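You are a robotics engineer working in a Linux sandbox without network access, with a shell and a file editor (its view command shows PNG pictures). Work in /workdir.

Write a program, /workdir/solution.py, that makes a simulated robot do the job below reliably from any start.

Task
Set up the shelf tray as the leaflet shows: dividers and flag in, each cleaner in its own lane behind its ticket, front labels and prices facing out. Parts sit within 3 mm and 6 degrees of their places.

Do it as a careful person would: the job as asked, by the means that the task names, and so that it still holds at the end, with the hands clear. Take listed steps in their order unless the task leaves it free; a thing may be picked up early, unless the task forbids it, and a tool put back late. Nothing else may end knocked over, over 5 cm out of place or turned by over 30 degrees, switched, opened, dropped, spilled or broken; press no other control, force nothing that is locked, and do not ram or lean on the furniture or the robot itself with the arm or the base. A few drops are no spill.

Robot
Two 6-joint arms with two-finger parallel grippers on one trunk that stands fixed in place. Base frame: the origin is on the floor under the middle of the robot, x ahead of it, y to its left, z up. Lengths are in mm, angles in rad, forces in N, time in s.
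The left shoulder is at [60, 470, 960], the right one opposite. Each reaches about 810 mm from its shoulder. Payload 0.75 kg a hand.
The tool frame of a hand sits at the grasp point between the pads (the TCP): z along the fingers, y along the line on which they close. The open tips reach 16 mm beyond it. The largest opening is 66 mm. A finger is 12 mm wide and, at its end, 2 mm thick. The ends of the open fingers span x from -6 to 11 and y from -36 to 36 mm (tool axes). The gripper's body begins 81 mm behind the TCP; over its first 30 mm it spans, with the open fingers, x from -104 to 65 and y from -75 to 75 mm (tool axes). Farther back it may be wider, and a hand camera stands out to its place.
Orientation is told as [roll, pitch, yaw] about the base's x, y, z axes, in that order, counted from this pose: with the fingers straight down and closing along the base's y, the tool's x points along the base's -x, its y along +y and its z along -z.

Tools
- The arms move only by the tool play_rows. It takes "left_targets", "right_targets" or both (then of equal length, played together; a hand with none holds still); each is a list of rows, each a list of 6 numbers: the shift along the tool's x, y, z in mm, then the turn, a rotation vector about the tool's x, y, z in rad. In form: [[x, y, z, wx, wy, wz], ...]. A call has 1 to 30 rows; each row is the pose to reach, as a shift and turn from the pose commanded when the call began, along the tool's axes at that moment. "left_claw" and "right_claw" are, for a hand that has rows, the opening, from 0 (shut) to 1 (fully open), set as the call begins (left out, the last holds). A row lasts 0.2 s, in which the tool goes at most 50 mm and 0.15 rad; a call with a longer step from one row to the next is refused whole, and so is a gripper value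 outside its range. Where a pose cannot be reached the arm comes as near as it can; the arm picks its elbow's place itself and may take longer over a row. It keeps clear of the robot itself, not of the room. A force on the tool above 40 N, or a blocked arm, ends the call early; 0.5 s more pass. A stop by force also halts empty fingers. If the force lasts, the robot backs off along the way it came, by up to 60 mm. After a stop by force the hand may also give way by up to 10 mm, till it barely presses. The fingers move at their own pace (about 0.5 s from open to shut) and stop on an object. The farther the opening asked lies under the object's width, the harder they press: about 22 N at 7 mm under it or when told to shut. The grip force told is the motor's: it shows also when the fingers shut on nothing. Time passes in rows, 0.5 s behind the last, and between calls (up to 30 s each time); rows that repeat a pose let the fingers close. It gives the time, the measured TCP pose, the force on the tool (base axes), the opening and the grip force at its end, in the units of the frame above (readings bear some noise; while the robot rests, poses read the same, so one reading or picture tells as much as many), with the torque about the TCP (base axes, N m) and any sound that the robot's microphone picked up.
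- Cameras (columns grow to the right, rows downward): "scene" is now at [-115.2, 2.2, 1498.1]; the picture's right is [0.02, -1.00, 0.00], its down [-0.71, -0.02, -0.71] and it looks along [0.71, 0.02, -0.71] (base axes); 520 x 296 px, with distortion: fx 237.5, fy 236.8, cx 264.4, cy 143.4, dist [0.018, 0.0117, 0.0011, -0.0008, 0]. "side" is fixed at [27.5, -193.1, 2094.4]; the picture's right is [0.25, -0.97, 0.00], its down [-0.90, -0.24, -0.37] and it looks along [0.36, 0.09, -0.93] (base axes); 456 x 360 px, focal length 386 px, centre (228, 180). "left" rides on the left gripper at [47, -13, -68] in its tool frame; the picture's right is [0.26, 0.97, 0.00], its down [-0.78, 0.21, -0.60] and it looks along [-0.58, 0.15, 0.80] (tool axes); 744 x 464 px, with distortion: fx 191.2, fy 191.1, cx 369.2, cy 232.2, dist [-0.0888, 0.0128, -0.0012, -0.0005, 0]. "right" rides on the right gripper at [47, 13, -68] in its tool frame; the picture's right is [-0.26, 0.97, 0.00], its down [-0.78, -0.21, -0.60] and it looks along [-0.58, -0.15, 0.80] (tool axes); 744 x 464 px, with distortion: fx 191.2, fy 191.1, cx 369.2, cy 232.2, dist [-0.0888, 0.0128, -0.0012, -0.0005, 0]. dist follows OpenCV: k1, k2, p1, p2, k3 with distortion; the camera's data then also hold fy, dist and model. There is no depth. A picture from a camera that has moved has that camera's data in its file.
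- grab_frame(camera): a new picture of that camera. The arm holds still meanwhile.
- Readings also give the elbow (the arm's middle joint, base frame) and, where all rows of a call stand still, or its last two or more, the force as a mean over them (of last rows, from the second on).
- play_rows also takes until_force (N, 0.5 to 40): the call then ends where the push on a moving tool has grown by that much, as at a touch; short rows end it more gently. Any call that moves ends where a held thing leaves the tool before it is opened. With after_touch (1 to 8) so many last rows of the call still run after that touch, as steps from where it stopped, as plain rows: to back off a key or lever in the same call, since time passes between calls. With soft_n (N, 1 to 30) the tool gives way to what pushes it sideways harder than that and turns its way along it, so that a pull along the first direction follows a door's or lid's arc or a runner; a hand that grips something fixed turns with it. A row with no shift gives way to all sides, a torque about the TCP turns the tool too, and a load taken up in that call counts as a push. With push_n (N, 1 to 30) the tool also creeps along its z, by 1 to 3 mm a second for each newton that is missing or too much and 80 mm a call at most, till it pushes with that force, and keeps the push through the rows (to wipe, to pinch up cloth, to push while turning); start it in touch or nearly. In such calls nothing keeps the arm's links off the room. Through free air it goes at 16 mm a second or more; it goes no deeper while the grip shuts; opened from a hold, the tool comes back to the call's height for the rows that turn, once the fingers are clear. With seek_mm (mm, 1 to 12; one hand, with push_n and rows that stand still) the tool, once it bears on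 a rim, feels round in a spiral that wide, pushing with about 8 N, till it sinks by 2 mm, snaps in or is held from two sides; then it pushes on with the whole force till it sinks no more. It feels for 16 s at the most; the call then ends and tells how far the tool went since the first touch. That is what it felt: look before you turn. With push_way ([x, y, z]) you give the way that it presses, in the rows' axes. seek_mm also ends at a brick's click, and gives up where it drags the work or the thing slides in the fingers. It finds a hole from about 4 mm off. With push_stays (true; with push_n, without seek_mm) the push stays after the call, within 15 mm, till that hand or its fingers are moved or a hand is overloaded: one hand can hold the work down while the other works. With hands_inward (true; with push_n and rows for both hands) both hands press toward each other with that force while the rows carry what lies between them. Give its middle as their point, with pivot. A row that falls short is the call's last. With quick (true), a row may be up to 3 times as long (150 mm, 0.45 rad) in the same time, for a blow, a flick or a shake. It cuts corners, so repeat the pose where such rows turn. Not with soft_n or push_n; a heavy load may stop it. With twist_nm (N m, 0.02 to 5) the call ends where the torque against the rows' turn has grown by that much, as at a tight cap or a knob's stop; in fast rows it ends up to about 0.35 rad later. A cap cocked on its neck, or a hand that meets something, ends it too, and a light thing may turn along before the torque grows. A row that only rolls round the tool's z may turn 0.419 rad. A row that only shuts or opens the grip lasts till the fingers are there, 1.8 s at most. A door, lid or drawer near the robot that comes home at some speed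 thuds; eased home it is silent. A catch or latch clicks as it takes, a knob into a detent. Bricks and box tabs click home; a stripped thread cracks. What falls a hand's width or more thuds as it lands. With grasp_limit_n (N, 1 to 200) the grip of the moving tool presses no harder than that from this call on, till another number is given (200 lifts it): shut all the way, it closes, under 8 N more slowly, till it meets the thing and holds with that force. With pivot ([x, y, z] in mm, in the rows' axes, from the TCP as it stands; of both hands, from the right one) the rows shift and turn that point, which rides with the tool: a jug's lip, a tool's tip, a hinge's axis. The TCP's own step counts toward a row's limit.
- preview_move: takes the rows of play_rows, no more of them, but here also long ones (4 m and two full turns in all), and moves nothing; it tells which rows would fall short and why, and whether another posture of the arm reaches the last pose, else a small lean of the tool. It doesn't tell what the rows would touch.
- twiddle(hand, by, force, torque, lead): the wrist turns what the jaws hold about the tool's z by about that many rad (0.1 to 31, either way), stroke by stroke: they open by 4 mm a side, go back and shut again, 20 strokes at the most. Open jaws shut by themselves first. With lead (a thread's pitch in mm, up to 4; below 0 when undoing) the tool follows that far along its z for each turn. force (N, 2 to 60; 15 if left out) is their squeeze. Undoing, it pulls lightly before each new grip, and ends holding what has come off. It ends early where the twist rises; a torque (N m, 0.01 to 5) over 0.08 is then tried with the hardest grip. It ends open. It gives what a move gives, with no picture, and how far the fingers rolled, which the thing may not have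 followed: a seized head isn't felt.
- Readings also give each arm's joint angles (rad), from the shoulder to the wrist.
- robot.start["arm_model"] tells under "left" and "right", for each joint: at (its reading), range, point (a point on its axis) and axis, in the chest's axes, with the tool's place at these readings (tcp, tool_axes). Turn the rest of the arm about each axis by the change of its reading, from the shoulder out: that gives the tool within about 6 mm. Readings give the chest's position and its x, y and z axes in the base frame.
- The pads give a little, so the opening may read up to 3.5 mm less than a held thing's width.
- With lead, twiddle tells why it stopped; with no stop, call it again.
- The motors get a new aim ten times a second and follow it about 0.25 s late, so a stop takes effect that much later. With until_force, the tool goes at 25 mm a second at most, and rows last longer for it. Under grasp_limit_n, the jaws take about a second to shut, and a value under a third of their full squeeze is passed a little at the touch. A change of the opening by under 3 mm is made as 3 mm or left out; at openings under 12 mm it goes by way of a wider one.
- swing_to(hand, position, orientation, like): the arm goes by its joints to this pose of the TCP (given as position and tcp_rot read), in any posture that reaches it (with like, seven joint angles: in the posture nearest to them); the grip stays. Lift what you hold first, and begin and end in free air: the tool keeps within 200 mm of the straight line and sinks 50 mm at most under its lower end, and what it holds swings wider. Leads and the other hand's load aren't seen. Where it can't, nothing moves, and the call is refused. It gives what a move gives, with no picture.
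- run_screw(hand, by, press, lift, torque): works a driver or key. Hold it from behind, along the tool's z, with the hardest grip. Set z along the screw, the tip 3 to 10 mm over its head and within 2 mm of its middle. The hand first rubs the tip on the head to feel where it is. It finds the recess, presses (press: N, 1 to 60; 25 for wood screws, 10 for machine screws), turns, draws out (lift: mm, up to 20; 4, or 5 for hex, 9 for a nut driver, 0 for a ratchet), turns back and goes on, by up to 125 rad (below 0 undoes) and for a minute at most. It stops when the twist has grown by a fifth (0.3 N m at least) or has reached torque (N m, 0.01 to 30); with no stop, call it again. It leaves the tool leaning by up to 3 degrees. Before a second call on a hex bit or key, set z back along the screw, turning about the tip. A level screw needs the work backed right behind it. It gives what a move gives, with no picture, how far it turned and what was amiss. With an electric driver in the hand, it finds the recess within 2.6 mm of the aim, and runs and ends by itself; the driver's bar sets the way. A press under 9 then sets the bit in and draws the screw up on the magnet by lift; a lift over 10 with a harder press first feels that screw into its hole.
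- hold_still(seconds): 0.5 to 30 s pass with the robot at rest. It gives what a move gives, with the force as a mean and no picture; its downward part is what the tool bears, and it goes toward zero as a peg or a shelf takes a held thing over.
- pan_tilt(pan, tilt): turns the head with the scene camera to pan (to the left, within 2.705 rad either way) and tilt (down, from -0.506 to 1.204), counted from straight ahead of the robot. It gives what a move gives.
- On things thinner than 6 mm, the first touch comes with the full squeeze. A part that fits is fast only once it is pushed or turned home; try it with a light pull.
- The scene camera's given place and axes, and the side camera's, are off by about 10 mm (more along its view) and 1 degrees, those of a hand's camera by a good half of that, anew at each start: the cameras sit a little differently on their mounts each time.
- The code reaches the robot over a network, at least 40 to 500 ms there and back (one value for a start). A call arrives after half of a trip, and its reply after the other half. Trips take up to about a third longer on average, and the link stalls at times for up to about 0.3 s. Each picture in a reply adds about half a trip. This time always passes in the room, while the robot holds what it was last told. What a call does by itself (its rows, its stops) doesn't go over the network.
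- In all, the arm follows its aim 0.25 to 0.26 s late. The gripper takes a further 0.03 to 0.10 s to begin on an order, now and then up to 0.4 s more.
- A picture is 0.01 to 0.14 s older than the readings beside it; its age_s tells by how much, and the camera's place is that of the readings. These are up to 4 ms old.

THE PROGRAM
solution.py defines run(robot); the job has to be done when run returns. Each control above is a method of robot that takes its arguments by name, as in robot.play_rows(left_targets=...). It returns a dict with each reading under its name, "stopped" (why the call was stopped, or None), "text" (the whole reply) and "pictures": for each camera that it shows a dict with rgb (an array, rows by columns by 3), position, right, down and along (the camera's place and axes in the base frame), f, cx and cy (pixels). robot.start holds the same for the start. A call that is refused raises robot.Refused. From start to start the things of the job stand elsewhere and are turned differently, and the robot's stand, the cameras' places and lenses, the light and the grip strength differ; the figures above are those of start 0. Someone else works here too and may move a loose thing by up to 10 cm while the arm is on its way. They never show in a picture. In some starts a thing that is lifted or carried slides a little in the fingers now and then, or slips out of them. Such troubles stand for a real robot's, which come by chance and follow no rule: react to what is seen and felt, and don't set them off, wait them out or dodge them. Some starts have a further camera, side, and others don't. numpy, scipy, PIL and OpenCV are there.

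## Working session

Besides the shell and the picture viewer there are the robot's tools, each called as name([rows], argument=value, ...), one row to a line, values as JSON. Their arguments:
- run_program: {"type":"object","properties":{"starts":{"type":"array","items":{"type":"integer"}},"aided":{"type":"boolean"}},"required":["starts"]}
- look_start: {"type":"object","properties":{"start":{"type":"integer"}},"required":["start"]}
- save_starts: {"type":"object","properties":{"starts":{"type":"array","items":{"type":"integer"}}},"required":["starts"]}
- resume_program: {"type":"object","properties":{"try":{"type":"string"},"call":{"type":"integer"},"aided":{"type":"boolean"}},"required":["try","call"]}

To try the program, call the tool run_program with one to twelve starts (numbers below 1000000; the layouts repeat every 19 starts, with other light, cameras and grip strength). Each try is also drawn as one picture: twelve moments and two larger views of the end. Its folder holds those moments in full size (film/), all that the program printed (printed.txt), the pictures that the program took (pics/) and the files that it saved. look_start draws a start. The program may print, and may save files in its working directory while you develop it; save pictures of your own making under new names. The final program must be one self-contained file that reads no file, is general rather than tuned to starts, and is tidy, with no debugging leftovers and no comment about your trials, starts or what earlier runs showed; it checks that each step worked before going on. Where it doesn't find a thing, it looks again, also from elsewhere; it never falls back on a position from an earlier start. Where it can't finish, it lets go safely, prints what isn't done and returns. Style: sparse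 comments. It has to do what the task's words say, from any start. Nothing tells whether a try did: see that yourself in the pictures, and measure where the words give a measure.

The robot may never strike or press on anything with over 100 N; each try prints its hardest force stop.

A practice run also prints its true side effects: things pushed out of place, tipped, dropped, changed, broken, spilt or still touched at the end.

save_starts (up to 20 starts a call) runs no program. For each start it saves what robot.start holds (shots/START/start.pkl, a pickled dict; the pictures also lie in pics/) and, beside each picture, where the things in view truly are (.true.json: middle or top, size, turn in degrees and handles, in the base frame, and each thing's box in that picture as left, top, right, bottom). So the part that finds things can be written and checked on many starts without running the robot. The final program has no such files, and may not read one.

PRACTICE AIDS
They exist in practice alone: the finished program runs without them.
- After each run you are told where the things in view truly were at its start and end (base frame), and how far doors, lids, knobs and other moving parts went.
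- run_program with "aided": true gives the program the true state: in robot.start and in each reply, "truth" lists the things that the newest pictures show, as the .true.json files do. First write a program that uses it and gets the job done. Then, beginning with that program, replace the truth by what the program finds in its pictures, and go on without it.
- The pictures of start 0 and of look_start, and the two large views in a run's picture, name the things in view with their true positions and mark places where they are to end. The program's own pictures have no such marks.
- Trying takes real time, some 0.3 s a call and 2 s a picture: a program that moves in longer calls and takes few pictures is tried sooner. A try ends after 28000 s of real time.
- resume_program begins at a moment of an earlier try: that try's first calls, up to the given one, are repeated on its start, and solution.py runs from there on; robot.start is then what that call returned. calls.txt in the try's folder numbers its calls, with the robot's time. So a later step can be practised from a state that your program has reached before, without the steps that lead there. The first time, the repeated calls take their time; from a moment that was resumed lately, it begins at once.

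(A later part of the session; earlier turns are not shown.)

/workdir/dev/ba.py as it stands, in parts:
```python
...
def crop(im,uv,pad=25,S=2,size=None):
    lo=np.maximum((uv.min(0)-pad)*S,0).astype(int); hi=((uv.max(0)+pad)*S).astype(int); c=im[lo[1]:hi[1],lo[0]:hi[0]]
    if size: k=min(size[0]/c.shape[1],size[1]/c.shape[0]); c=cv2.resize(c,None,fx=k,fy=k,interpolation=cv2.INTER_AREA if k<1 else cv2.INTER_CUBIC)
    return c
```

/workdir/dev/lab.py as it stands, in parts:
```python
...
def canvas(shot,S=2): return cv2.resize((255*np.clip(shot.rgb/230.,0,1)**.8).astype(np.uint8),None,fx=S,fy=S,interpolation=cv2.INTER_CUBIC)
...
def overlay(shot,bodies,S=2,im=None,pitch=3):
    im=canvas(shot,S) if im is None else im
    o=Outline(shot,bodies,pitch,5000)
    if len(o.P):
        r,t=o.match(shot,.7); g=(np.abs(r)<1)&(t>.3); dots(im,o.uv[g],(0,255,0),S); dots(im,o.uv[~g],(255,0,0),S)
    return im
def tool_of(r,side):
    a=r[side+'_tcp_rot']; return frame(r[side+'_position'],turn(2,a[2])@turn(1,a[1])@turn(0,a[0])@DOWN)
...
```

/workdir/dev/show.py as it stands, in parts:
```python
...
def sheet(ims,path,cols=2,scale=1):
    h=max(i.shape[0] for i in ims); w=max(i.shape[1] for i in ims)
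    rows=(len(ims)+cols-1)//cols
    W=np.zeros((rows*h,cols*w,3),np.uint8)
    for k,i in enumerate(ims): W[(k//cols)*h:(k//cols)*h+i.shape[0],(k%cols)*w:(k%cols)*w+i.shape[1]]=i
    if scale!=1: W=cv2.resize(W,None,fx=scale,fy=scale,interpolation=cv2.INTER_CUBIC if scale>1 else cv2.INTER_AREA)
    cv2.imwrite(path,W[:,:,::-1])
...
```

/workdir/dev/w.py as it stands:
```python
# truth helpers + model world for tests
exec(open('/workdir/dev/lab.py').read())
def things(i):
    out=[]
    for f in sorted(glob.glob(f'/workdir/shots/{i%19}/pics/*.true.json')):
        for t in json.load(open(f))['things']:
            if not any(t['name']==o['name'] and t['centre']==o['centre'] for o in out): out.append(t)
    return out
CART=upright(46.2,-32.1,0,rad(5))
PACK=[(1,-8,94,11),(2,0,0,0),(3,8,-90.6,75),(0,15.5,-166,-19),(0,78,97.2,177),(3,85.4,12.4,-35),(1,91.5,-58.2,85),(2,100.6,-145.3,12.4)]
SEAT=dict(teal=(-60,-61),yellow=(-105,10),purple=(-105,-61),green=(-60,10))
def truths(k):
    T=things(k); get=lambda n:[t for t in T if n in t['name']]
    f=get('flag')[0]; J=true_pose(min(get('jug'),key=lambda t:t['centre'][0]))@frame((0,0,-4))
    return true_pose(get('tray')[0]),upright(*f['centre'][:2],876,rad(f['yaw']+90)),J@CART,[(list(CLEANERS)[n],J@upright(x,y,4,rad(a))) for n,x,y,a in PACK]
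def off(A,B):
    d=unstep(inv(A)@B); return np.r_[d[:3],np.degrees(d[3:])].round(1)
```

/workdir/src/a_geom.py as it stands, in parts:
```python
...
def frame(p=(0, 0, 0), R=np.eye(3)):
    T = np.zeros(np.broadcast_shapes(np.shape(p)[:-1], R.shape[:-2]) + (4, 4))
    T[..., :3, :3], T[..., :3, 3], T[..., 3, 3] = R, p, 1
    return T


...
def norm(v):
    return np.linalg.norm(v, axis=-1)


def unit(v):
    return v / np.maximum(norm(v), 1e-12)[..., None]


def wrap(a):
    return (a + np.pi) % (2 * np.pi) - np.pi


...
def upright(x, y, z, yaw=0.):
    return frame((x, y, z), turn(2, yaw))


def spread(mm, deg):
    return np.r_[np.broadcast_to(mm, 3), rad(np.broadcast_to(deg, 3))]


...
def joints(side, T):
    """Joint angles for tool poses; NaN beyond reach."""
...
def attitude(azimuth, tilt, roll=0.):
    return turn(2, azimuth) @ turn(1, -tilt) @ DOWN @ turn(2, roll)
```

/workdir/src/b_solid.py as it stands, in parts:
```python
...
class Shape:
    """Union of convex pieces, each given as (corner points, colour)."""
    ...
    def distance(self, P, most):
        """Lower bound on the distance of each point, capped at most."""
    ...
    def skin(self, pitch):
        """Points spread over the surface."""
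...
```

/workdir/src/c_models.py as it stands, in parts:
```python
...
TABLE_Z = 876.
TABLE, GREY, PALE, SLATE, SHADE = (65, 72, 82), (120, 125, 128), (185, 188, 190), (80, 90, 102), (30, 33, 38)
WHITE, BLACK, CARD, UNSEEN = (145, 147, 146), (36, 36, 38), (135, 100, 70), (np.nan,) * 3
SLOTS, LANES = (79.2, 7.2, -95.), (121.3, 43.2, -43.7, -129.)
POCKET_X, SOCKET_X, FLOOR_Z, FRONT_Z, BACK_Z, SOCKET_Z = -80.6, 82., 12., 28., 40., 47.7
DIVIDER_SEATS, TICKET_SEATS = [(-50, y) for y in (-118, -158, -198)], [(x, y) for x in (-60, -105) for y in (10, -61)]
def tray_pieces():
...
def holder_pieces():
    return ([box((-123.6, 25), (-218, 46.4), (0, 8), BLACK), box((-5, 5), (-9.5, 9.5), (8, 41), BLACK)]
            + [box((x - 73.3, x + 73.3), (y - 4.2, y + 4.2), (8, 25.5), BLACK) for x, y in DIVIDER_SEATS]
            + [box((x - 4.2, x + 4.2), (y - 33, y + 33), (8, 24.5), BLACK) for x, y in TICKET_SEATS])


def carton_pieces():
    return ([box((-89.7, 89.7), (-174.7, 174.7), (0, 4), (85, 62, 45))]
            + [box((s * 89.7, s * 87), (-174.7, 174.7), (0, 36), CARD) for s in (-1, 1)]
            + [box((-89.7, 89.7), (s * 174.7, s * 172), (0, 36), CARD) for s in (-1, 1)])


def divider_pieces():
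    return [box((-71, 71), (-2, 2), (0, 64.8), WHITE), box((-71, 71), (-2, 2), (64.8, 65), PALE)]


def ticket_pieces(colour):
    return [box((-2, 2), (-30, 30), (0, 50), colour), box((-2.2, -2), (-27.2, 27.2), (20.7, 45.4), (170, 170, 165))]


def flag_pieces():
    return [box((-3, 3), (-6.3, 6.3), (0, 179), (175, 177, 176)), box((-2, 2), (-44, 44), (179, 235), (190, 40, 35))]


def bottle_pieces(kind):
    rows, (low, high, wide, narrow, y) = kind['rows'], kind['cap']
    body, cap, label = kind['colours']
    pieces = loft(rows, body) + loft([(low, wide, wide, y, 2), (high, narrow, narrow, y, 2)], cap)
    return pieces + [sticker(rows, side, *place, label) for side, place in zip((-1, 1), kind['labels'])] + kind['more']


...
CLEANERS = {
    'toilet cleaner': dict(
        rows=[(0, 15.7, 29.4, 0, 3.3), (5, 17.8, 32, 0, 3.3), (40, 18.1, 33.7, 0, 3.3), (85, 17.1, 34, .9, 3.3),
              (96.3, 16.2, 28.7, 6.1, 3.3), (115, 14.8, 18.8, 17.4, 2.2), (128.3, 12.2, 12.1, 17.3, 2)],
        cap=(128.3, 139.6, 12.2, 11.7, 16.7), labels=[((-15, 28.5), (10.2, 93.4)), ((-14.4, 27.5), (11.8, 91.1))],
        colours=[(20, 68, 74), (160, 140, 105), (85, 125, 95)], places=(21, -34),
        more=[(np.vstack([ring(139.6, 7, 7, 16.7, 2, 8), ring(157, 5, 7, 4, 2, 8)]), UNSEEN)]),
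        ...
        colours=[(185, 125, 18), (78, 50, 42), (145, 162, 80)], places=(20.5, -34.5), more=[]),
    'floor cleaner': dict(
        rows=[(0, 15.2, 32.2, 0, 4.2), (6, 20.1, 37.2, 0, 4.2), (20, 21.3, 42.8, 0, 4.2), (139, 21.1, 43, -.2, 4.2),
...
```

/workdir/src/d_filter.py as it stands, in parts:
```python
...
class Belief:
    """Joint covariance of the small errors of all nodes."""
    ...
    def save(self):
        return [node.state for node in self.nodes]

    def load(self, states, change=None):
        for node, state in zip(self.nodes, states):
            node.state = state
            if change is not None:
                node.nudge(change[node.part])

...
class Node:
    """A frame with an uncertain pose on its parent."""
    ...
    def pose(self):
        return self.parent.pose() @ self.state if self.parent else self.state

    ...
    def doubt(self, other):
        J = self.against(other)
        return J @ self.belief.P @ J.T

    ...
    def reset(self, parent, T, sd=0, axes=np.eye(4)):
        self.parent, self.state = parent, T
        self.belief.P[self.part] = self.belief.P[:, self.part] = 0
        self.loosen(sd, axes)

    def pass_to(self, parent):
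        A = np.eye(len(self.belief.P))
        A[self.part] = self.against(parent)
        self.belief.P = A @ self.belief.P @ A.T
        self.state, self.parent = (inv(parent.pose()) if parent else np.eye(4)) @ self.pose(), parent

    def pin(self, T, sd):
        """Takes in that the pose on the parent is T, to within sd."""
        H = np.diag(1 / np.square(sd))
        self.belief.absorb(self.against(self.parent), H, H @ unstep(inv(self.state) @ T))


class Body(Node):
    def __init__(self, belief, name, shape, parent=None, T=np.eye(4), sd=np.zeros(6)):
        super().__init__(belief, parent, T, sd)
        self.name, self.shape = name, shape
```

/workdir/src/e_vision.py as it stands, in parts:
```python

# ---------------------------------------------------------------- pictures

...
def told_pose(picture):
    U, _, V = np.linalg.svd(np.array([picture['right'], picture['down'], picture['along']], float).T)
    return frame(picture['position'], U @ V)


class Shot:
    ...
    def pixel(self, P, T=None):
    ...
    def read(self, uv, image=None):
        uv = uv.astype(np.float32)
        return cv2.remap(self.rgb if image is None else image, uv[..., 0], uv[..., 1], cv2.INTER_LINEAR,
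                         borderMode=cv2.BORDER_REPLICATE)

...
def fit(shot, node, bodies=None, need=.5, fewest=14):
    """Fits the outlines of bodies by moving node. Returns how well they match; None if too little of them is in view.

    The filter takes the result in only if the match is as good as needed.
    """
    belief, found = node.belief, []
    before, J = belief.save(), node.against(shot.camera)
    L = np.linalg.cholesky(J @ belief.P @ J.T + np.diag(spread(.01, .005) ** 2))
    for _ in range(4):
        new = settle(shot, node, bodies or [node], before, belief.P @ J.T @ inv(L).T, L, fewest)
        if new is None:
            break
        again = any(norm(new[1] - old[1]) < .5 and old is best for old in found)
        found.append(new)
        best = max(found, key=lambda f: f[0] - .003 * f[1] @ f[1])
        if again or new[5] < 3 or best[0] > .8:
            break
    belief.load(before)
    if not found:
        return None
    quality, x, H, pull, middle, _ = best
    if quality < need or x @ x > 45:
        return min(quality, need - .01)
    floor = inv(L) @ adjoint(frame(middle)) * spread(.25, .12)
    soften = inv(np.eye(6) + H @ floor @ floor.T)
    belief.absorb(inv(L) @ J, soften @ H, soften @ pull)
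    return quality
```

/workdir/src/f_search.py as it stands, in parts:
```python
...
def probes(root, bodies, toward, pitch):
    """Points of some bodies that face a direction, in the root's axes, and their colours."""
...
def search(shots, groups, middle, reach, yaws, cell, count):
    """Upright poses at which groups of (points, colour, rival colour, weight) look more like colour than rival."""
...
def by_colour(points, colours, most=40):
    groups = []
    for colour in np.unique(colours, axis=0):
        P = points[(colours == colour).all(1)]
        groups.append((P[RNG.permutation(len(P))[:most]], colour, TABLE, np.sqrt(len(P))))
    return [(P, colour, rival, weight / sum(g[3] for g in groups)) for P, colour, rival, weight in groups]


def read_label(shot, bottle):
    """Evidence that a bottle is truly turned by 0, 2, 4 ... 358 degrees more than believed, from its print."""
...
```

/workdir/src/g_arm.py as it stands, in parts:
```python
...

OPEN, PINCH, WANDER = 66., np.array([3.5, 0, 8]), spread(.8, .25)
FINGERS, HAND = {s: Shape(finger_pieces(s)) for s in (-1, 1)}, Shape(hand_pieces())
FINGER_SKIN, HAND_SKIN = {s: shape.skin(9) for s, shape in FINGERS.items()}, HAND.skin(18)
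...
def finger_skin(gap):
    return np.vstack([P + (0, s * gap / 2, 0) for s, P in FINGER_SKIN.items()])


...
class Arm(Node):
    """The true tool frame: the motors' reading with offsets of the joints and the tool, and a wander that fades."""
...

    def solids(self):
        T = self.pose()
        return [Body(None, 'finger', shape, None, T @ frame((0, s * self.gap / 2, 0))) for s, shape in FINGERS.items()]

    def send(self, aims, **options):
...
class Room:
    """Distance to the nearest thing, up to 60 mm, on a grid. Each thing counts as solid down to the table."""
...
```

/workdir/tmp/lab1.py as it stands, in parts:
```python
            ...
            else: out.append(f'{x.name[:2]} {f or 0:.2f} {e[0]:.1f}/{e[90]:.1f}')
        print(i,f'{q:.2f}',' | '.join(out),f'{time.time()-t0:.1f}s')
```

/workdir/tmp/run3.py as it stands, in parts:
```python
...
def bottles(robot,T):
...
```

View /workdir/tmp/a.png

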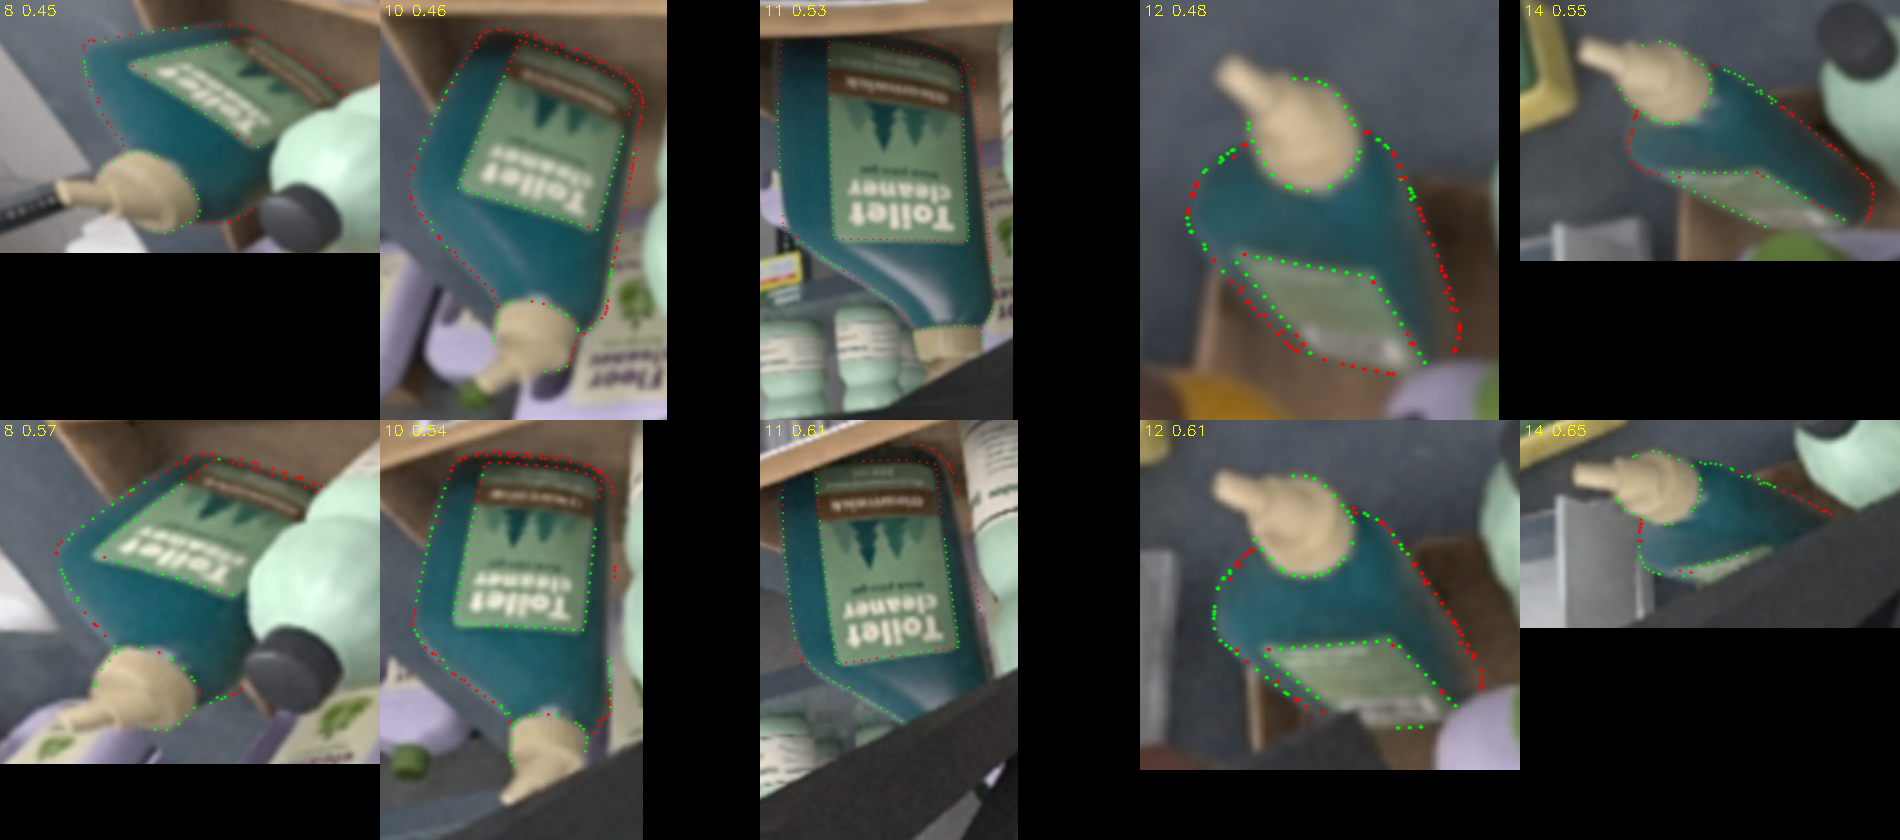

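```bash
cd /workdir && sed -i 's/colours=\[(20, 68, 74), (160, 140, 105), (85, 125, 95)\]/colours=[(28, 55, 59), (142, 126, 100), (76, 102, 80)]/' src/c_models.py && cat > src/h_world.py <<'E'


# ---------------------------------------------------------------- what is known of the room

class Part(Body):
    """A thing that goes into the tray, with the ways to hold it."""

    def __init__(self, belief, kind, name, pieces, points, azimuths, tilts, liked, width, opening, depth):
        super().__init__(belief, name, Shape(pieces))
        self.kind, self.width, self.opening, self.depth, self.skin = kind, width, opening, depth, self.shape.skin(12)
        self.facing = np.zeros(180)
        rows = [(p, a, t, r) for p in points for a in azimuths for t in tilts for r in (0, 180) if t or not r]
        T = np.array([frame(p, attitude(*rad([a, t, r]))) @ frame(-PINCH) for p, a, t, r in rows])
        cost = np.array([((t - liked) / 25) ** 2 + r / 180 * (.4 if kind == 'bottle' else 2) + norm(np.subtract(p, points[0])) / 25
                         for p, a, t, r in rows])
        fits = [self.shape.distance(put(G, finger_skin(width + 3)), 9).min() > -1
                and self.shape.distance(put(G, HAND_SKIN), 9).min() > 5 for G in T]
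        self.grasps, self.costs = T[fits], cost[fits]
        size = self.shape.high - self.shape.low
        long = size.argmax()
        radius = norm(np.delete(size, long)) / 2
        self.balls = np.c_[self.shape.middle + np.outer(np.linspace(-.4, .4, 5) * size[long], np.eye(3)[long]), np.full(5, radius)]
        self.foot = box(*zip(self.shape.low[:2], self.shape.high[:2]), (0,), None)[0] * (.15 if kind == 'flag' else 1)

    def away(self, grasps):
        """Where the open hand waits before it takes hold, relative to the grasp."""
        if self.kind == 'flag':
            return -70 * unit(grasps[..., :3, 2] * (1, 1, 0)) + 10 * UP
        return np.broadcast_to(48 * UP, grasps.shape[:-2] + (3,))


def divider(belief):
    return Part(belief, 'divider', 'divider', divider_pieces(), [(0, 0, 48), (-25, 0, 48)], (0, 180), (0, 15, 30, 42, 55),
                30, 3, 28, BACK_Z - FLOOR_Z)


def ticket(belief):
    return Part(belief, 'ticket', 'ticket', ticket_pieces(WHITE), [(0, y, 36) for y in (0, -10, 10)], (90, -90),
                (0, 12, 24, 36, 48), 15, 3, 26, FRONT_Z - FLOOR_Z)


def flag(belief):
    return Part(belief, 'flag', 'flag', flag_pieces(), [(0, 0, z) for z in (110, 85, 135)], (0, 90, -90), (50, 62, 75, 88),
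                65, 9, 40, SOCKET_Z - FLOOR_Z)


def bottle(belief, name):
    low, _, radius, _, y = CLEANERS[name]['cap']
    part = Part(belief, 'bottle', name, bottle_pieces(CLEANERS[name]), [(0, y, low + 8.5)], range(0, 360, 15),
                (0, 20, 35, 48, 60), 15, 2 * radius - 1, 52, 68)
    part.need = .4 if name == 'toilet cleaner' else .5
    return part


class World:
    def __init__(self, robot):
        self.robot, self.belief = robot, Belief()
        belief = self.belief
        self.left, self.right = self.arms = [Arm(belief, robot, side) for side in ('left', 'right')]
        self.head = Node(belief, None, np.eye(4), np.zeros(6))
        self.eye = Node(belief, self.head, np.eye(4), spread((9, 9, 15), 1.1))
        self.lenses = itertools.cycle([Node(belief, None, np.eye(4), np.zeros(6)) for _ in range(8)])
        self.tray, self.holder, self.carton = (Body(belief, name, Shape(pieces)) for name, pieces in (
            ('tray', tray_pieces()), ('holder', holder_pieces()), ('carton', carton_pieces())))
        self.dividers, self.tickets = [divider(belief) for _ in SLOTS], [ticket(belief) for _ in LANES]
        self.flag, self.bottles = flag(belief), [bottle(belief, name) for name in CLEANERS for _ in range(2)]
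        seats = DIVIDER_SEATS + TICKET_SEATS + [(0, 0)]
        for part, (x, y) in zip(self.dividers + self.tickets + [self.flag], seats):
            part.reset(self.holder, frame((x, y, 8)), SEATED)
        self.known, self.barred, self.rooms = [], [], []

    def other(self, arm):
        return self.right if arm is self.left else self.left

    def group(self, body):
        return [body] + [part for part in self.dividers + self.tickets + [self.flag] + self.bottles if part.parent is body]

    def bar(self, T, x, y, height):
        """Keeps the arms out of a box."""
        body = Body(None, 'barred', Shape([box(x, y, (0, height), UNSEEN)]), None, T)
        self.barred.append(body)
        return body

    def room(self, without=None):
        bodies = [body for body in self.known + self.barred if body is not without and body.parent not in self.arms]
        corners = np.array([put(body.pose(), [body.shape.low, body.shape.high]) for body in bodies])
        for listed, then, room in self.rooms:
            if listed == bodies and np.abs(then - corners).max() < 3:
                return room
        self.rooms = [(bodies, corners, Room(bodies))] + self.rooms[:1]
        return self.rooms[0][2]

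    def shoot(self, arm=None):
        """A picture whose camera pose stays in the filter for the next few pictures."""
        name = arm.side if arm else 'scene'
        picture = self.robot.grab_frame(camera=name)['pictures'][name]
        if arm:
            arm.q = joints(arm.side, told_pose(picture) @ inv(arm.mount))
        else:
            self.head.state = told_pose(picture)
        lens = next(self.lenses)
        lens.reset(arm.camera if arm else self.eye, np.eye(4))
        lens.pass_to(None)
        shot = Shot(picture, lens, self.known)
        shot.raw = picture['rgb']
        for each in self.arms:
            shot.hands += each.fingers(lens, inv(each.camera.state)) if each is arm else each.fingers(None, each.pose()) + [
                Body(None, 'hand', HAND, None, each.pose())]
        return shot

    def calibrate(self, arm, shots):
        """Finds the hand camera's mount from the open fingers, which stay put and dark in all pictures."""
        picture = self.robot.start['pictures'][arm.side]
        shot = Shot({**picture, 'rgb': np.max([picture['rgb']] + [shot.raw for shot in shots], 0)}, arm.camera, [])
        shot.hands = arm.fingers(arm, np.eye(4))
        quality = fit(shot, arm, shot.hands, need=.55)
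        for shot in shots:
            shot.hands[:2] = arm.fingers(shot.camera, inv(arm.camera.state))
        return quality is not None and quality >= .55

    def match(self, shot, body):
        """Fits a body with its load. True if it is found where it is believed, None if it is out of sight."""
        quality = fit(shot, body, [part for part in self.group(body) if part in self.known], body.need)
        return None if quality is None else quality >= body.need

    def put_at(self, body, parent, T, shot, mm, deg):
        """Believes that body stands upright near T, as seen in shot."""
        body.reset(shot.camera, inv(shot.camera.pose()) @ T, spread((mm, mm, 20), (3, 3, deg)), frame(body.shape.middle))
        body.pass_to(parent)
        body.pin(body.state, spread((1e3, 1e3, .3), (.1, .1, 1e3)))

    def clues(self, body, shot, middle):
        if body in self.bottles:
            return by_colour(*probes(body, [body], np.array([-.1, 0, 1]), 4), 16)
        if body is self.carton:
            groups = [(np.array([(-89.7, y, z) for y in np.linspace(-170, 170, 18) for z in (8, 28)]), CARD, TABLE, 1)]
        else:
            groups = by_colour(*probes(body, self.group(body), shot.camera.pose()[:3, 3] - middle, 5))
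        low, high = body.shape.low - 18, body.shape.high + 18
        around = [(low[0], y, 0) for y in np.linspace(low[1], high[1], 14)]
        around += [(x, y, 0) for x in np.linspace(low[0], 0, 4) for y in (low[1], high[1])]
        return groups + [(np.array(around), TABLE, CARD if body is self.carton else GREY, .5)]

    def hunt(self, shots, body, parent, middle, reach, count=6):
        """Searches the pictures for a body and keeps the pose that its outlines bear out best."""
        is_bottle = body in self.bottles
        yaws = rad(np.arange(0, 360, 15) if is_bottle else np.arange(-24, 25, 3))
        found = search(shots, self.clues(body, shots[0], middle), middle, reach, yaws, 3 if is_bottle else 5, count)
        poses = [T @ upright(0, 0, 0, half) for _, T in found if self.vacant(body, T)
                 for half in ((0, np.pi) if is_bottle and body.name == 'floor cleaner' else (0,))]
        group, before = self.group(body), (self.belief.save(), self.belief.P.copy(), body.parent)
        new = [part for part in group if part not in self.known]
        self.known += new
        best, kept = 0, before
        for T in poses:
            self.put_at(body, parent, T, shots[0], *((5, 12) if is_bottle else (12, 4)))
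            for shot in shots:
                fit(shot, body, group, body.need - .08)
            qualities = [fit(shot, body, group, 2) for shot in shots]
            score = sum(q - body.need + .1 for q in qualities if q is not None)
            if score > best and max(q or 0 for q in qualities) >= body.need:
                best, kept = score, (self.belief.save(), self.belief.P.copy(), parent)
            self.belief.load(before[0])
            self.belief.P = before[1].copy()
            if best > .3 * len(shots):
                break
        self.belief.load(kept[0])
        self.belief.P, body.parent = kept[1:]
        if not best:
            self.known[:] = [part for part in self.known if part not in new]
        elif is_bottle:
            body.facing[:] = 0
            for shot in shots:
                self.face(shot, body)
        return best > 0

    def vacant(self, body, T):
        others = [part for part in self.known if part is not body and (part in self.bottles) == (body in self.bottles)
                  and part.parent is not body]
        return all(norm(T[:2, 3] - part.pose()[:2, 3]) > (35 if body in self.bottles else 100) for part in others)

    def face(self, shot, part):
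        """Turns the believed pose of a bottle to agree with its print. True once that is beyond doubt."""
        new = read_label(shot, part)
        part.facing += new
        k, round_ = part.facing.argmax(), part.name == 'bleach'
        turn_, rivals = rad(2. * k), np.abs(wrap(rad(2. * (np.arange(180) - k)))) > .4
        sure = part.facing[k] - part.facing[rivals].max() > 3
        if sure and (k or round_ and new.max() > 3):
            part.facing = np.roll(part.facing, -k)
            part.reset(part.parent, part.state @ upright(0, 0, 0, turn_), np.sqrt(np.diag(part.doubt(part.parent)) + 1e-9)
                       * (1, 1, 1, 1, 1, 0) + spread(0 if round_ else (1, 3, 0), (0, 0, 2)))
        return sure
E
python3 - <<'E'
p='/workdir/src/g_arm.py'; s=open(p).read()
s=s.replace('''    def solids(self):
        T = self.pose()
        return [Body(None, 'finger', shape, None, T @ frame((0, s * self.gap / 2, 0))) for s, shape in FINGERS.items()]
''','''    def fingers(self, parent, T):
        return [Body(None, 'finger', shape, parent, T @ frame((0, s * self.gap / 2, 0))) for s, shape in FINGERS.items()]
''')
s=s.replace("OPEN, PINCH, WANDER = 66., np.array([3.5, 0, 8]), spread(.8, .25)","OPEN, PINCH, WANDER, SEATED = 66., np.array([3.5, 0, 8]), spread(.8, .25), spread((.3, .3, .1), .4)")
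open(p,'w').write(s)
p='/workdir/src/d_filter.py'; s=open(p).read()
s=s.replace('''class Body(Node):
''','''class Body(Node):
    need = .5

''')
open(p,'w').write(s)
p='/workdir/src/e_vision.py'; s=open(p).read()
s=s.replace('''    if quality < need or x @ x > 45:
        return min(quality, need - .01)''','''    if quality < need or x @ x > 45:
        return quality if x @ x <= 45 else 0.''')
open(p,'w').write(s)
E
cat > tmp/det2.py <<'E'
exec(open('dev/w.py').read())
class Fake:
    def __init__(s,k): s.start=pickle.load(open(f'shots/{k}/start.pkl','rb')); s.next=None
    def grab_frame(s,camera): return {'pictures':{camera:s.next}}
_fit=fit
def fit(shot,node,bodies=None,need=.5,fewest=14):
    q=_fit(shot,node,bodies,need,fewest)
    if need>1: Q.append(round(float(q or 0),2))
    return q
pics=[(k,pickle.load(open(f'shots/{k}/start.pkl','rb'))['pictures']['scene']) for k in range(19)]+[(k,load(f'runs/007_start{k}/log.pkl')[0][2]) for k in (5,7,12)]
for n,(k,p) in enumerate(pics):
    t0=time.time(); r=Fake(k); w=World(r); r.next=p; sh=w.shoot(); tr,ho,ca,bots=truths(k); out=[]; t1=time.time()
    if n>18: sh.hands=[]
    for body,true,y in ((w.tray,tr,50),(w.holder,ho,450),(w.carton,ca,-330)):
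        Q=[]; ok=w.hunt([sh],body,None,np.array([440,y,TABLE_Z]),(200,300))
        out.append(f'{body.name} {ok} {off(true,body.pose())[[0,1,5]] if ok else ""} {Q}')
    print(k,' | '.join(out),f'{t1-t0:.1f} {time.time()-t1:.1f}s')
E
OMP_NUM_THREADS=1 python3 tmp/det2.py
```

```text
0 tray True [-21.9  -7.2  -1.1] [0.44, 0.85] | holder False  [0.49, 0.29, 0.4, 0.32, 0.32, 0.49] | carton True [-25.2  -9.1  -0.1] [0.5, 0.51, 0.3, 0.51, 0.31, 0.27] 1.1 2.7s
1 tray True [  8.1 -13.7  -0.2] [0.87] | holder True [ 11.1 -12.6   0.2] [0.54, 0.29, 0.53, 0.54, 0.27, 0.35] | carton False  [0.49, 0.48, 0.33, 0.34, 0.35, 0.28] 1.1 2.3s
2 tray True [ 9.5  1.8 -0.6] [0.78] | holder True [14.2  4.1 -0.5] [0.52, 0.33, 0.3, 0.51, 0.33, 0.37] | carton True [ 5.1  0.7 -0.6] [0.53, 0.5, 0.35, 0.36, 0.29, 0.39] 1.1 2.3s
3 tray True [ 0.4  1.2 -0.1] [0.9] | holder True [ 1.7  2.4 -0.1] [0.52, 0.35, 0.52, 0.37, 0.52, 0.33] | carton True [-1.9 -0.3 -0.3] [0.55, 0.54, 0.36, 0.32, 0.31, 0.36] 1.1 2.2s
4 tray True [11.4  0.6 -1.1] [0.77] | holder True [14.9 -1.3 -1.2] [0.56, 0.51, 0.54, 0.25, 0.59, 0.54] | carton False  [0.48, 0.49, 0.33, 0.35, 0.36, 0.27] 1.1 1.8s
5 tray True [-1.3  9.  -0.2] [0.76] | holder False  [0.46, 0.28, 0.46, 0.28, 0.47, 0.23] | carton True [-3.6  3.2 -0.1] [0.5, 0.33, 0.5, 0.32, 0.29, 0.29] 1.1 2.5s
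6 tray True [-10.3  -0.9   0.2] [0.81] | holder True [-13.3   2.1   0.7] [0.6, 0.34, 0.6, 0.59, 0.21, 0.6] | carton False  [0.48, 0.49, 0.49, 0.33, 0.3, 0.34] 1.1 2.3s
7 tray True [1.3 7.6 0.9] [0.82] | holder True [-2.1  8.9  0.9] [0.61, 0.35, 0.15, 0.31, 0.13, 0.2] | carton False  [0.46, 0.46, 0.34, 0.3, 0.34, 0.3] 1.0 2.6s
8 tray True [ 4.2 -6.4 -0.6] [0.78] | holder True [ 7.5 -8.9 -0.3] [0.52, 0.1, 0.27, 0.19, 0.31, 0.52] | carton True [ 2.7 -8.7 -0.2] [0.51, 0.5, 0.32, 0.32, 0.31, 0.27] 1.0 2.1s
9 tray True [-8.6  9.8 -0.4] [0.76] | holder True [-1.8 14.9 -0.9] [0.55, 0.56, 0.55, 0.58, 0.26, 0.24] | carton True [-9.4  9.6 -0.1] [0.5, 0.53, 0.34, 0.34, 0.28, 0.36] 1.0 2.3s
10 tray True [-1.8 -6.2 -1.5] [0.8] | holder True [ 9.  -7.1 -2.9] [0.56, 0.56, 0.59, 0.34, 0.51, 0.36] | carton False  [0.48, 0.32, 0.48, 0.29, 0.32, 0.3] 1.0 2.3s
11 tray True [ 7.3  5.5 -0.7] [0.76] | holder False  [0.44, 0.44, 0.25, 0.2, 0.37, 0.42] | carton True [6.7 0.  0.2] [0.49, 0.5, 0.33, 0.36, 0.35, 0.3] 1.0 2.5s
12 tray True [6.4 3.1 0.2] [0.83] | holder True [6.4 5.1 0.1] [0.56, 0.33, 0.32, 0.57, 0.15, 0.18] | carton True [7.2 4.1 0.7] [0.53, 0.53, 0.32, 0.3, 0.29, 0.27] 1.0 2.7s
13 tray True [-13.2  30.6  -0.1] [0.47, 0.34, 0.74] | holder True [-21.3  25.5   0.5] [0.57, 0.59, 0.27, 0.18, 0.21, 0.53] | carton True [-11.6  25.6   1. ] [0.52, 0.53, 0.35, 0.38, 0.37, 0.33] 1.0 2.3s
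14 tray True [-4.8 19.1 -0.9] [0.8] | holder True [-5.4 14.7  0.3] [0.57, 0.32, 0.37, 0.56, 0.19, 0.56] | carton False  [0.47, 0.35, 0.47, 0.33, 0.3, 0.33] 1.1 2.0s
15 tray True [-10.4  10.   -0.3] [0.74] | holder True [-9.9  8.3 -1. ] [0.5, 0.44, 0.31, 0.34, 0.35, 0.13] | carton False  [0.48, 0.36, 0.31, 0.33, 0.33, 0.4] 1.1 2.2s
16 tray True [-2.3 19.7  1. ] [0.76] | holder True [-7.2 24.8  0.7] [0.58, 0.17, 0.3, 0.32, 0.58, 0.57] | carton True [ 1.2 21.9  0.9] [0.52, 0.35, 0.52, 0.38, 0.31, 0.39] 1.1 2.3s
17 tray True [11.3  1.8 -0.5] [0.76] | holder True [13.2  2.2 -0.6] [0.57, 0.3, 0.36, 0.58, 0.18, 0.53] | carton False  [0.49, 0.37, 0.37, 0.34, 0.38, 0.28] 1.1 2.0s
18 tray True [-9.   0.1 -0.2] [0.87] | holder True [-10.8   0.1   0.4] [0.61, 0.3, 0.61, 0.53, 0.61, 0.17] | carton True [-6.2 -2.   0.7] [0.52, 0.51, 0.3, 0.52, 0.32, 0.3] 1.1 2.4s
5 tray True [0.  8.4 0. ] [0.77] | holder True [-0.1  8.3  0.3] [0.56, 0.31, 0.22, 0.56, 0.56, 0.23] | carton True [-0.5  6.  -0.3] [0.54, 0.37, 0.54, 0.33, 0.3, 0.34] 1.1 2.2s
7 tray True [1.3 7.  1. ] [0.84] | holder True [-2.   9.7  0.9] [0.61, 0.22, 0.13, 0.18, 0.19, 0.33] | carton False  [0.47, 0.46, 0.31, 0.46, 0.32, 0.33] 1.0 2.5s
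12 tray True [4.4 3.3 0.2] [0.81] | holder True [12.7 32.4 -3. ] [0.64, 0.64, 0.64, 0.13, 0.64, 0.37] | carton True [5.7 0.4 0.9] [0.52, 0.5, 0.51, 0.3, 0.29, 0.26] 1.0 2.3s
```

```bash
cd /workdir && cat > tmp/det3.py <<'E'
exec(open('tmp/det2.py').read().split('for n,(k,p)')[0])
ims=[]
for n in (21,20,11,0):
    k,p=pics[n]; r=Fake(k); w=World(r); r.next=p; sh=w.shoot(); tr,ho,ca,bots=truths(k); Q=[]
    if n>18: sh.hands=[]
    w.tray.reset(None,tr,spread(.1,.1)); w.known.append(w.tray); print(fit(sh,w.tray))
    w.holder.reset(None,ho,spread(.5,.5)); G=w.group(w.holder); w.known+=G
    for t,s in zip(w.tickets,TICKET_SEATS): t.shape=Shape(ticket_pieces(TICKETS[[c for c in SEAT if SEAT[c]==s][0]]))
    print(fit(sh,w.holder,G,.3)); uv=sh.pixel(np.vstack([put(b.pose(),b.shape.corners) for b in G]))
    ims+=[crop(overlay(sh,G,6,pitch=2),uv,6,6,(620,480))]
    if n==21: ims+=[crop(canvas(sh,6),uv,6,6,(620,480))]
L=load('runs/007_start12/log.pkl')
for i in (3,):
    tag,side,p,last,truth=L[i]; r=Fake(12); w=World(r); r.next=p; w.left.camera.state=MOUNTS[12,'left']; sh=w.shoot(w.left); tr,ho,ca,bots=truths(12); sh.hands=sh.hands[:2]
    w.holder.reset(None,ho,spread(.5,.5)); G=w.group(w.holder); w.known+=G
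    for t,s in zip(w.tickets,TICKET_SEATS): t.shape=Shape(ticket_pieces(TICKETS[[c for c in SEAT if SEAT[c]==s][0]]))
    print(fit(sh,w.holder,G,.3)); uv=sh.pixel(np.vstack([put(b.pose(),b.shape.corners) for b in G])); ims+=[crop(overlay(sh,G,4,pitch=2),uv,6,4,(620,480))]
sheet(ims,'tmp/a.png',3)
E
OMP_NUM_THREADS=1 python3 tmp/det3.py
```

```text
0.8028121483391947
0.6259501761323898
0.8416882905925822
0.6115086795685296
0.7624744310504401
0.4098202682337842
0.8427700764445223
0.4561482838410103
0.6343110556900817
```

View /workdir/tmp/a.png

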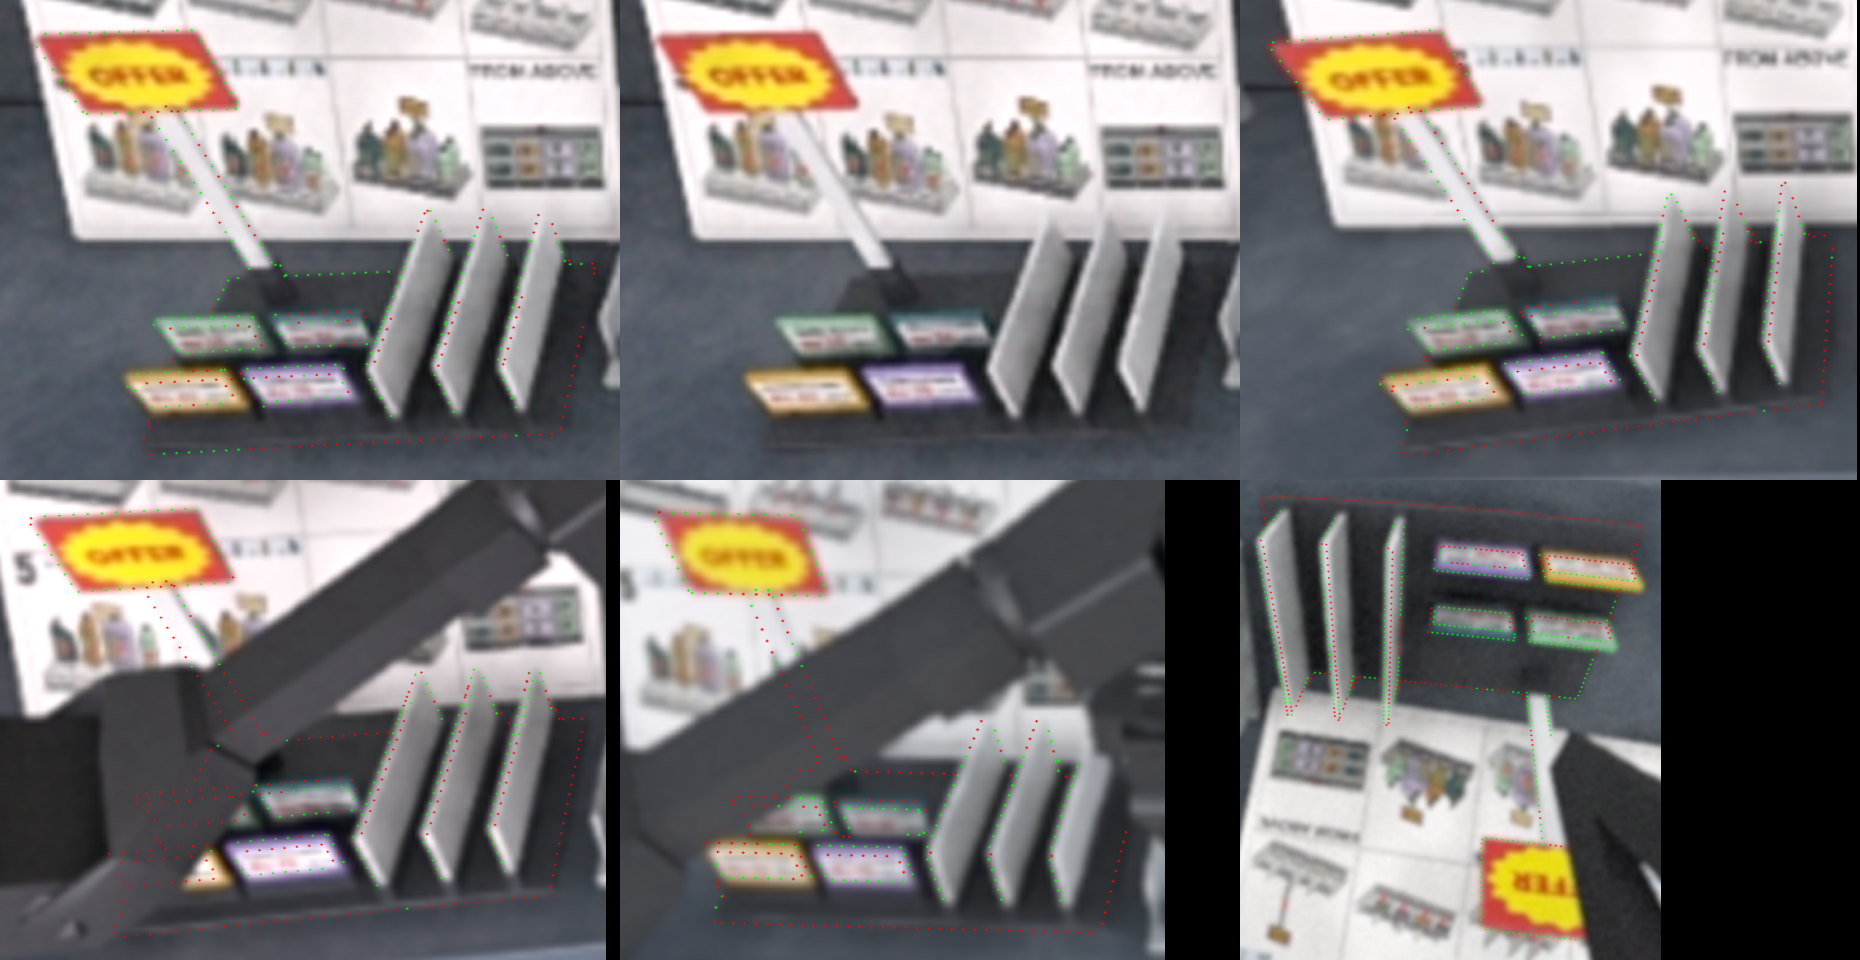

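```bash
cd /workdir && python3 - <<'E'
p='src/h_world.py'; s=open(p).read()
s=s.replace('''            for shot in shots:
                fit(shot, body, group, body.need - .08)
            qualities = [fit(shot, body, group, 2) for shot in shots]
            score = sum(q - body.need + .1 for q in qualities if q is not None)
            if score > best and max(q or 0 for q in qualities) >= body.need:
                best, kept = score, (self.belief.save(), self.belief.P.copy(), parent)
''','''            if max([fit(shot, body, group, body.need) or 0 for shot in shots]) >= body.need:
                score = sum(q - body.need + .12 for q in (fit(shot, body, group, 2) for shot in shots) if q is not None)
                if score > best:
                    best, kept = score, (self.belief.save(), self.belief.P.copy(), parent)
''')
s=s.replace('''        self.dividers, self.tickets = [''','''        self.holder.need = self.carton.need = .43
        self.dividers, self.tickets = [''')
open(p,'w').write(s)
E
cat > tmp/det4.py <<'E'
exec(open('tmp/det2.py').read().split('pics=')[0])
IX=eval(sys.argv[1])
for k in (5,7,12):
    L=load(f'runs/007_start{k}/log.pkl'); r=Fake(k); w=World(r); tr,ho,ca,bots=truths(k); Q=[]
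    w.left.q=joints('left',tool_of(L[0][3],'left')); w.right.q=joints('right',tool_of(L[0][3],'right'))
    r.next=L[0][2]; sh=w.shoot()
    for body,true,y in ((w.tray,tr,50),(w.holder,ho,450),(w.carton,ca,-330)): w.hunt([sh],body,None,np.array([440,y,TABLE_Z]),(200,300))
    shots=[]
    for i in IX: r.next=L[i][2]; shots.append(w.shoot(w.right))
    print(k,'calib',w.calibrate(w.right,shots),off(MOUNTS[k,'right'],w.right.camera.state))
    t0=time.time(); print([[fit(s,b,None,b.need) for b in (w.tray,w.carton)] for s in shots],off(tr,w.tray.pose()),off(ca,w.carton.pose()),time.time()-t0)
    for b in w.bottles[::2]+w.bottles[1::2]:
        Q=[]; t0=time.time(); ok=w.hunt(shots,b,w.carton,put(w.carton.pose(),(0,0,4)),(100,180),4)
        rel=inv(w.carton.pose())@b.pose(); e=min([off(inv(ca)@T,rel) for n,T in bots if n==b.name],key=lambda e:norm(e[:3]))
        print('  ',b.name,ok,e if ok else '',rel[0,3].round(),Q,b.facing[0].round(1),f'{time.time()-t0:.1f}s')
E
OMP_NUM_THREADS=1 python3 tmp/det4.py 8,10,12,13
```

```text
5 calib True [ 0.4 -1.4  1.6 -0.1 -0.2 -0.1]
[[np.float64(0.8430528544198295), np.float64(0.43427228747766966)], [np.float64(0.7645618523671258), np.float64(0.4635092763401013)], [np.float64(0.8227834696295406), np.float64(0.4160184885764821)], [np.float64(0.8371483704263323), np.float64(0.5438174273990768)]] [-6.1 -0.2  0.   0.  -0.   0.1] [-6.9 -1.1 -0.   0.   0.  -0.4] 0.338972806930542
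   toilet cleaner True [-0.5 -1.2 -0.1 -0.   0.   1.4] 44.0 [0.42, 0.23, 0.54, 0.56, 0.45, 0.7, 0.39, 0.14] 30.7 1.1s
   bathroom cleaner True [-0.5 -1.  -0.  -0.   0.   1.8] 44.0 [0.58, 0.84, 0.88, 0.85] 0.5 0.4s
   floor cleaner True [ 0.3 -0.   0.1 -0.  -0.   0.4] -43.0 [0.8, 0.77, 0.92, 0.91] 59.9 0.5s
   bleach True [-0.2 -0.6 -0.1  0.   0.  -2.4] -43.0 [0.6, 0.76, 0.82, 0.71] 8.5 0.7s
   toilet cleaner True [ 1.1 -1.7 -0.  -0.   0.   0.7] -42.0 [0.58, 0.69, 0.46, 0.0] 63.3 0.7s
   bathroom cleaner True [-0.2 -0.4 -0.1  0.   0.   1.3] -43.0 [0.84, 0.72, 0.72, 0.65] 29.7 0.4s
   floor cleaner True [ 0.6 -1.  -0.   0.   0.  -0.5] 45.0 [0.76, 0.69, 0.72, 0.74] 70.1 1.3s
   bleach True [  0.3  -0.1  -0.    0.1   0.  160.8] 43.0 [0.93, 0.7, 0.89, 0.88] 0.0 0.5s
7 calib True [ 0.1 -1.4  1.7 -0.1 -0.  -0. ]
[[np.float64(0.7806931124241375), np.float64(0.4154723056119634)], [np.float64(0.8744989112706655), np.float64(0.4525523847127396)], [np.float64(0.7274456209266048), np.float64(0.3852142301725554)], [np.float64(0.7632579581876276), np.float64(0.4795065037883049)]] [-4.8  3.5  0.   0.   0.   0.3] [-5.3  3.6  0.   0.  -0.   0.2] 0.4799065589904785
   toilet cleaner True [-0.2 -0.6 -0.   0.  -0.   2.9] 43.0 [0.29, 0.22, 0.55, 0.58, 0.43, 0.4, 0.46, 0.31] 26.1 1.2s
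   bathroom cleaner True [ 0.  -0.2 -0.1  0.   0.   1.1] -43.0 [0.58, 0.56, 0.66, 0.59, 0.92, 0.77, 0.77, 0.64] 31.5 0.6s
   floor cleaner True [ 0.4  0.6 -0.1 -0.   0.  -0.2] -43.0 [0.76, 0.73, 0.92, 0.87] 62.9 0.5s
   bleach True [ 0.5 -0.1 -0.1  0.1  0.  -1.4] -43.0 [0.57, 0.74, 0.87, 0.67] 7.1 0.6s
   toilet cleaner True [ 0.3 -0.6  0.1 -0.1  0.   2.8] -42.0 [0.52, 0.45, 0.59, 0.63] 59.8 0.7s
   bathroom cleaner True [ 0.2  0.5 -0.1  0.   0.   1.2] 42.0 [0.83, 0.84, 0.73, 0.66] 0.0 0.3s
   floor cleaner True [-0.9  1.5 -0.  -0.   0.1 -0. ] 43.0 [0.68, 0.67, 0.44, 0.31] 66.6 1.7s
   bleach True [-0.1  0.1 -0.1 -0.   0.1 35.5] 43.0 [0.89, 0.77, 0.89, 0.87] 0.1 0.5s
12 calib True [ 0.7 -1.3  1.8 -0.1 -0.4 -0.1]
[[np.float64(0.8905419843995345), np.float64(0.46673713287736857)], [np.float64(0.7975120766292751), np.float64(0.4661255999667237)], [np.float64(0.780460532412869), np.float64(0.43729102751416454)], [np.float64(0.8308160808928907), np.float64(0.5644713458359365)]] [ 8.9  0.7 -0.   0.  -0.   0.1] [ 9.7 -0.   0.   0.  -0.   0.5] 0.4059898853302002
   toilet cleaner True [ 0.1  0.1 -0.1  0.   0.  -0.1] 43.0 [0.34, 0.29, 0.62, 0.65, 0.43, 0.59, 0.23, 0.0] 24.8 1.4s
   bathroom cleaner True [-0.2 -0.7 -0.1 -0.  -0.1  0.6] -43.0 [0.9, 0.77, 0.72, 0.82] 28.5 0.4s
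   floor cleaner True [-0.2 -0.1  0.  -0.   0.  -0.2] -43.0 [0.82, 0.78, 0.88, 0.9] 53.7 0.5s
   bleach True [-0.2  0.  -0.   0.1  0.  -0.1] -43.0 [0.58, 0.8, 0.85, 0.61] 12.7 0.7s
   toilet cleaner True [ 0.5 -1.4  0.2 -0.1  0.1  1.9] -42.0 [0.58, 0.59, 0.3, 0.0] 59.8 0.7s
   bathroom cleaner True [-0.1  1.  -0.1  0.1  0.   0.3] 42.0 [0.85, 0.9, 0.79, 0.69] 0.0 0.4s
   floor cleaner True [-0.6  0.1 -0.  -0.   0.1 -0. ] 44.0 [0.82, 0.81, 0.7, 0.47] 60.1 0.5s
   bleach True [-0.  -0.7 -0.1 -0.   0.1 64.8] 42.0 [0.85, 0.49, 0.91, 0.89] 0.0 0.5s
```

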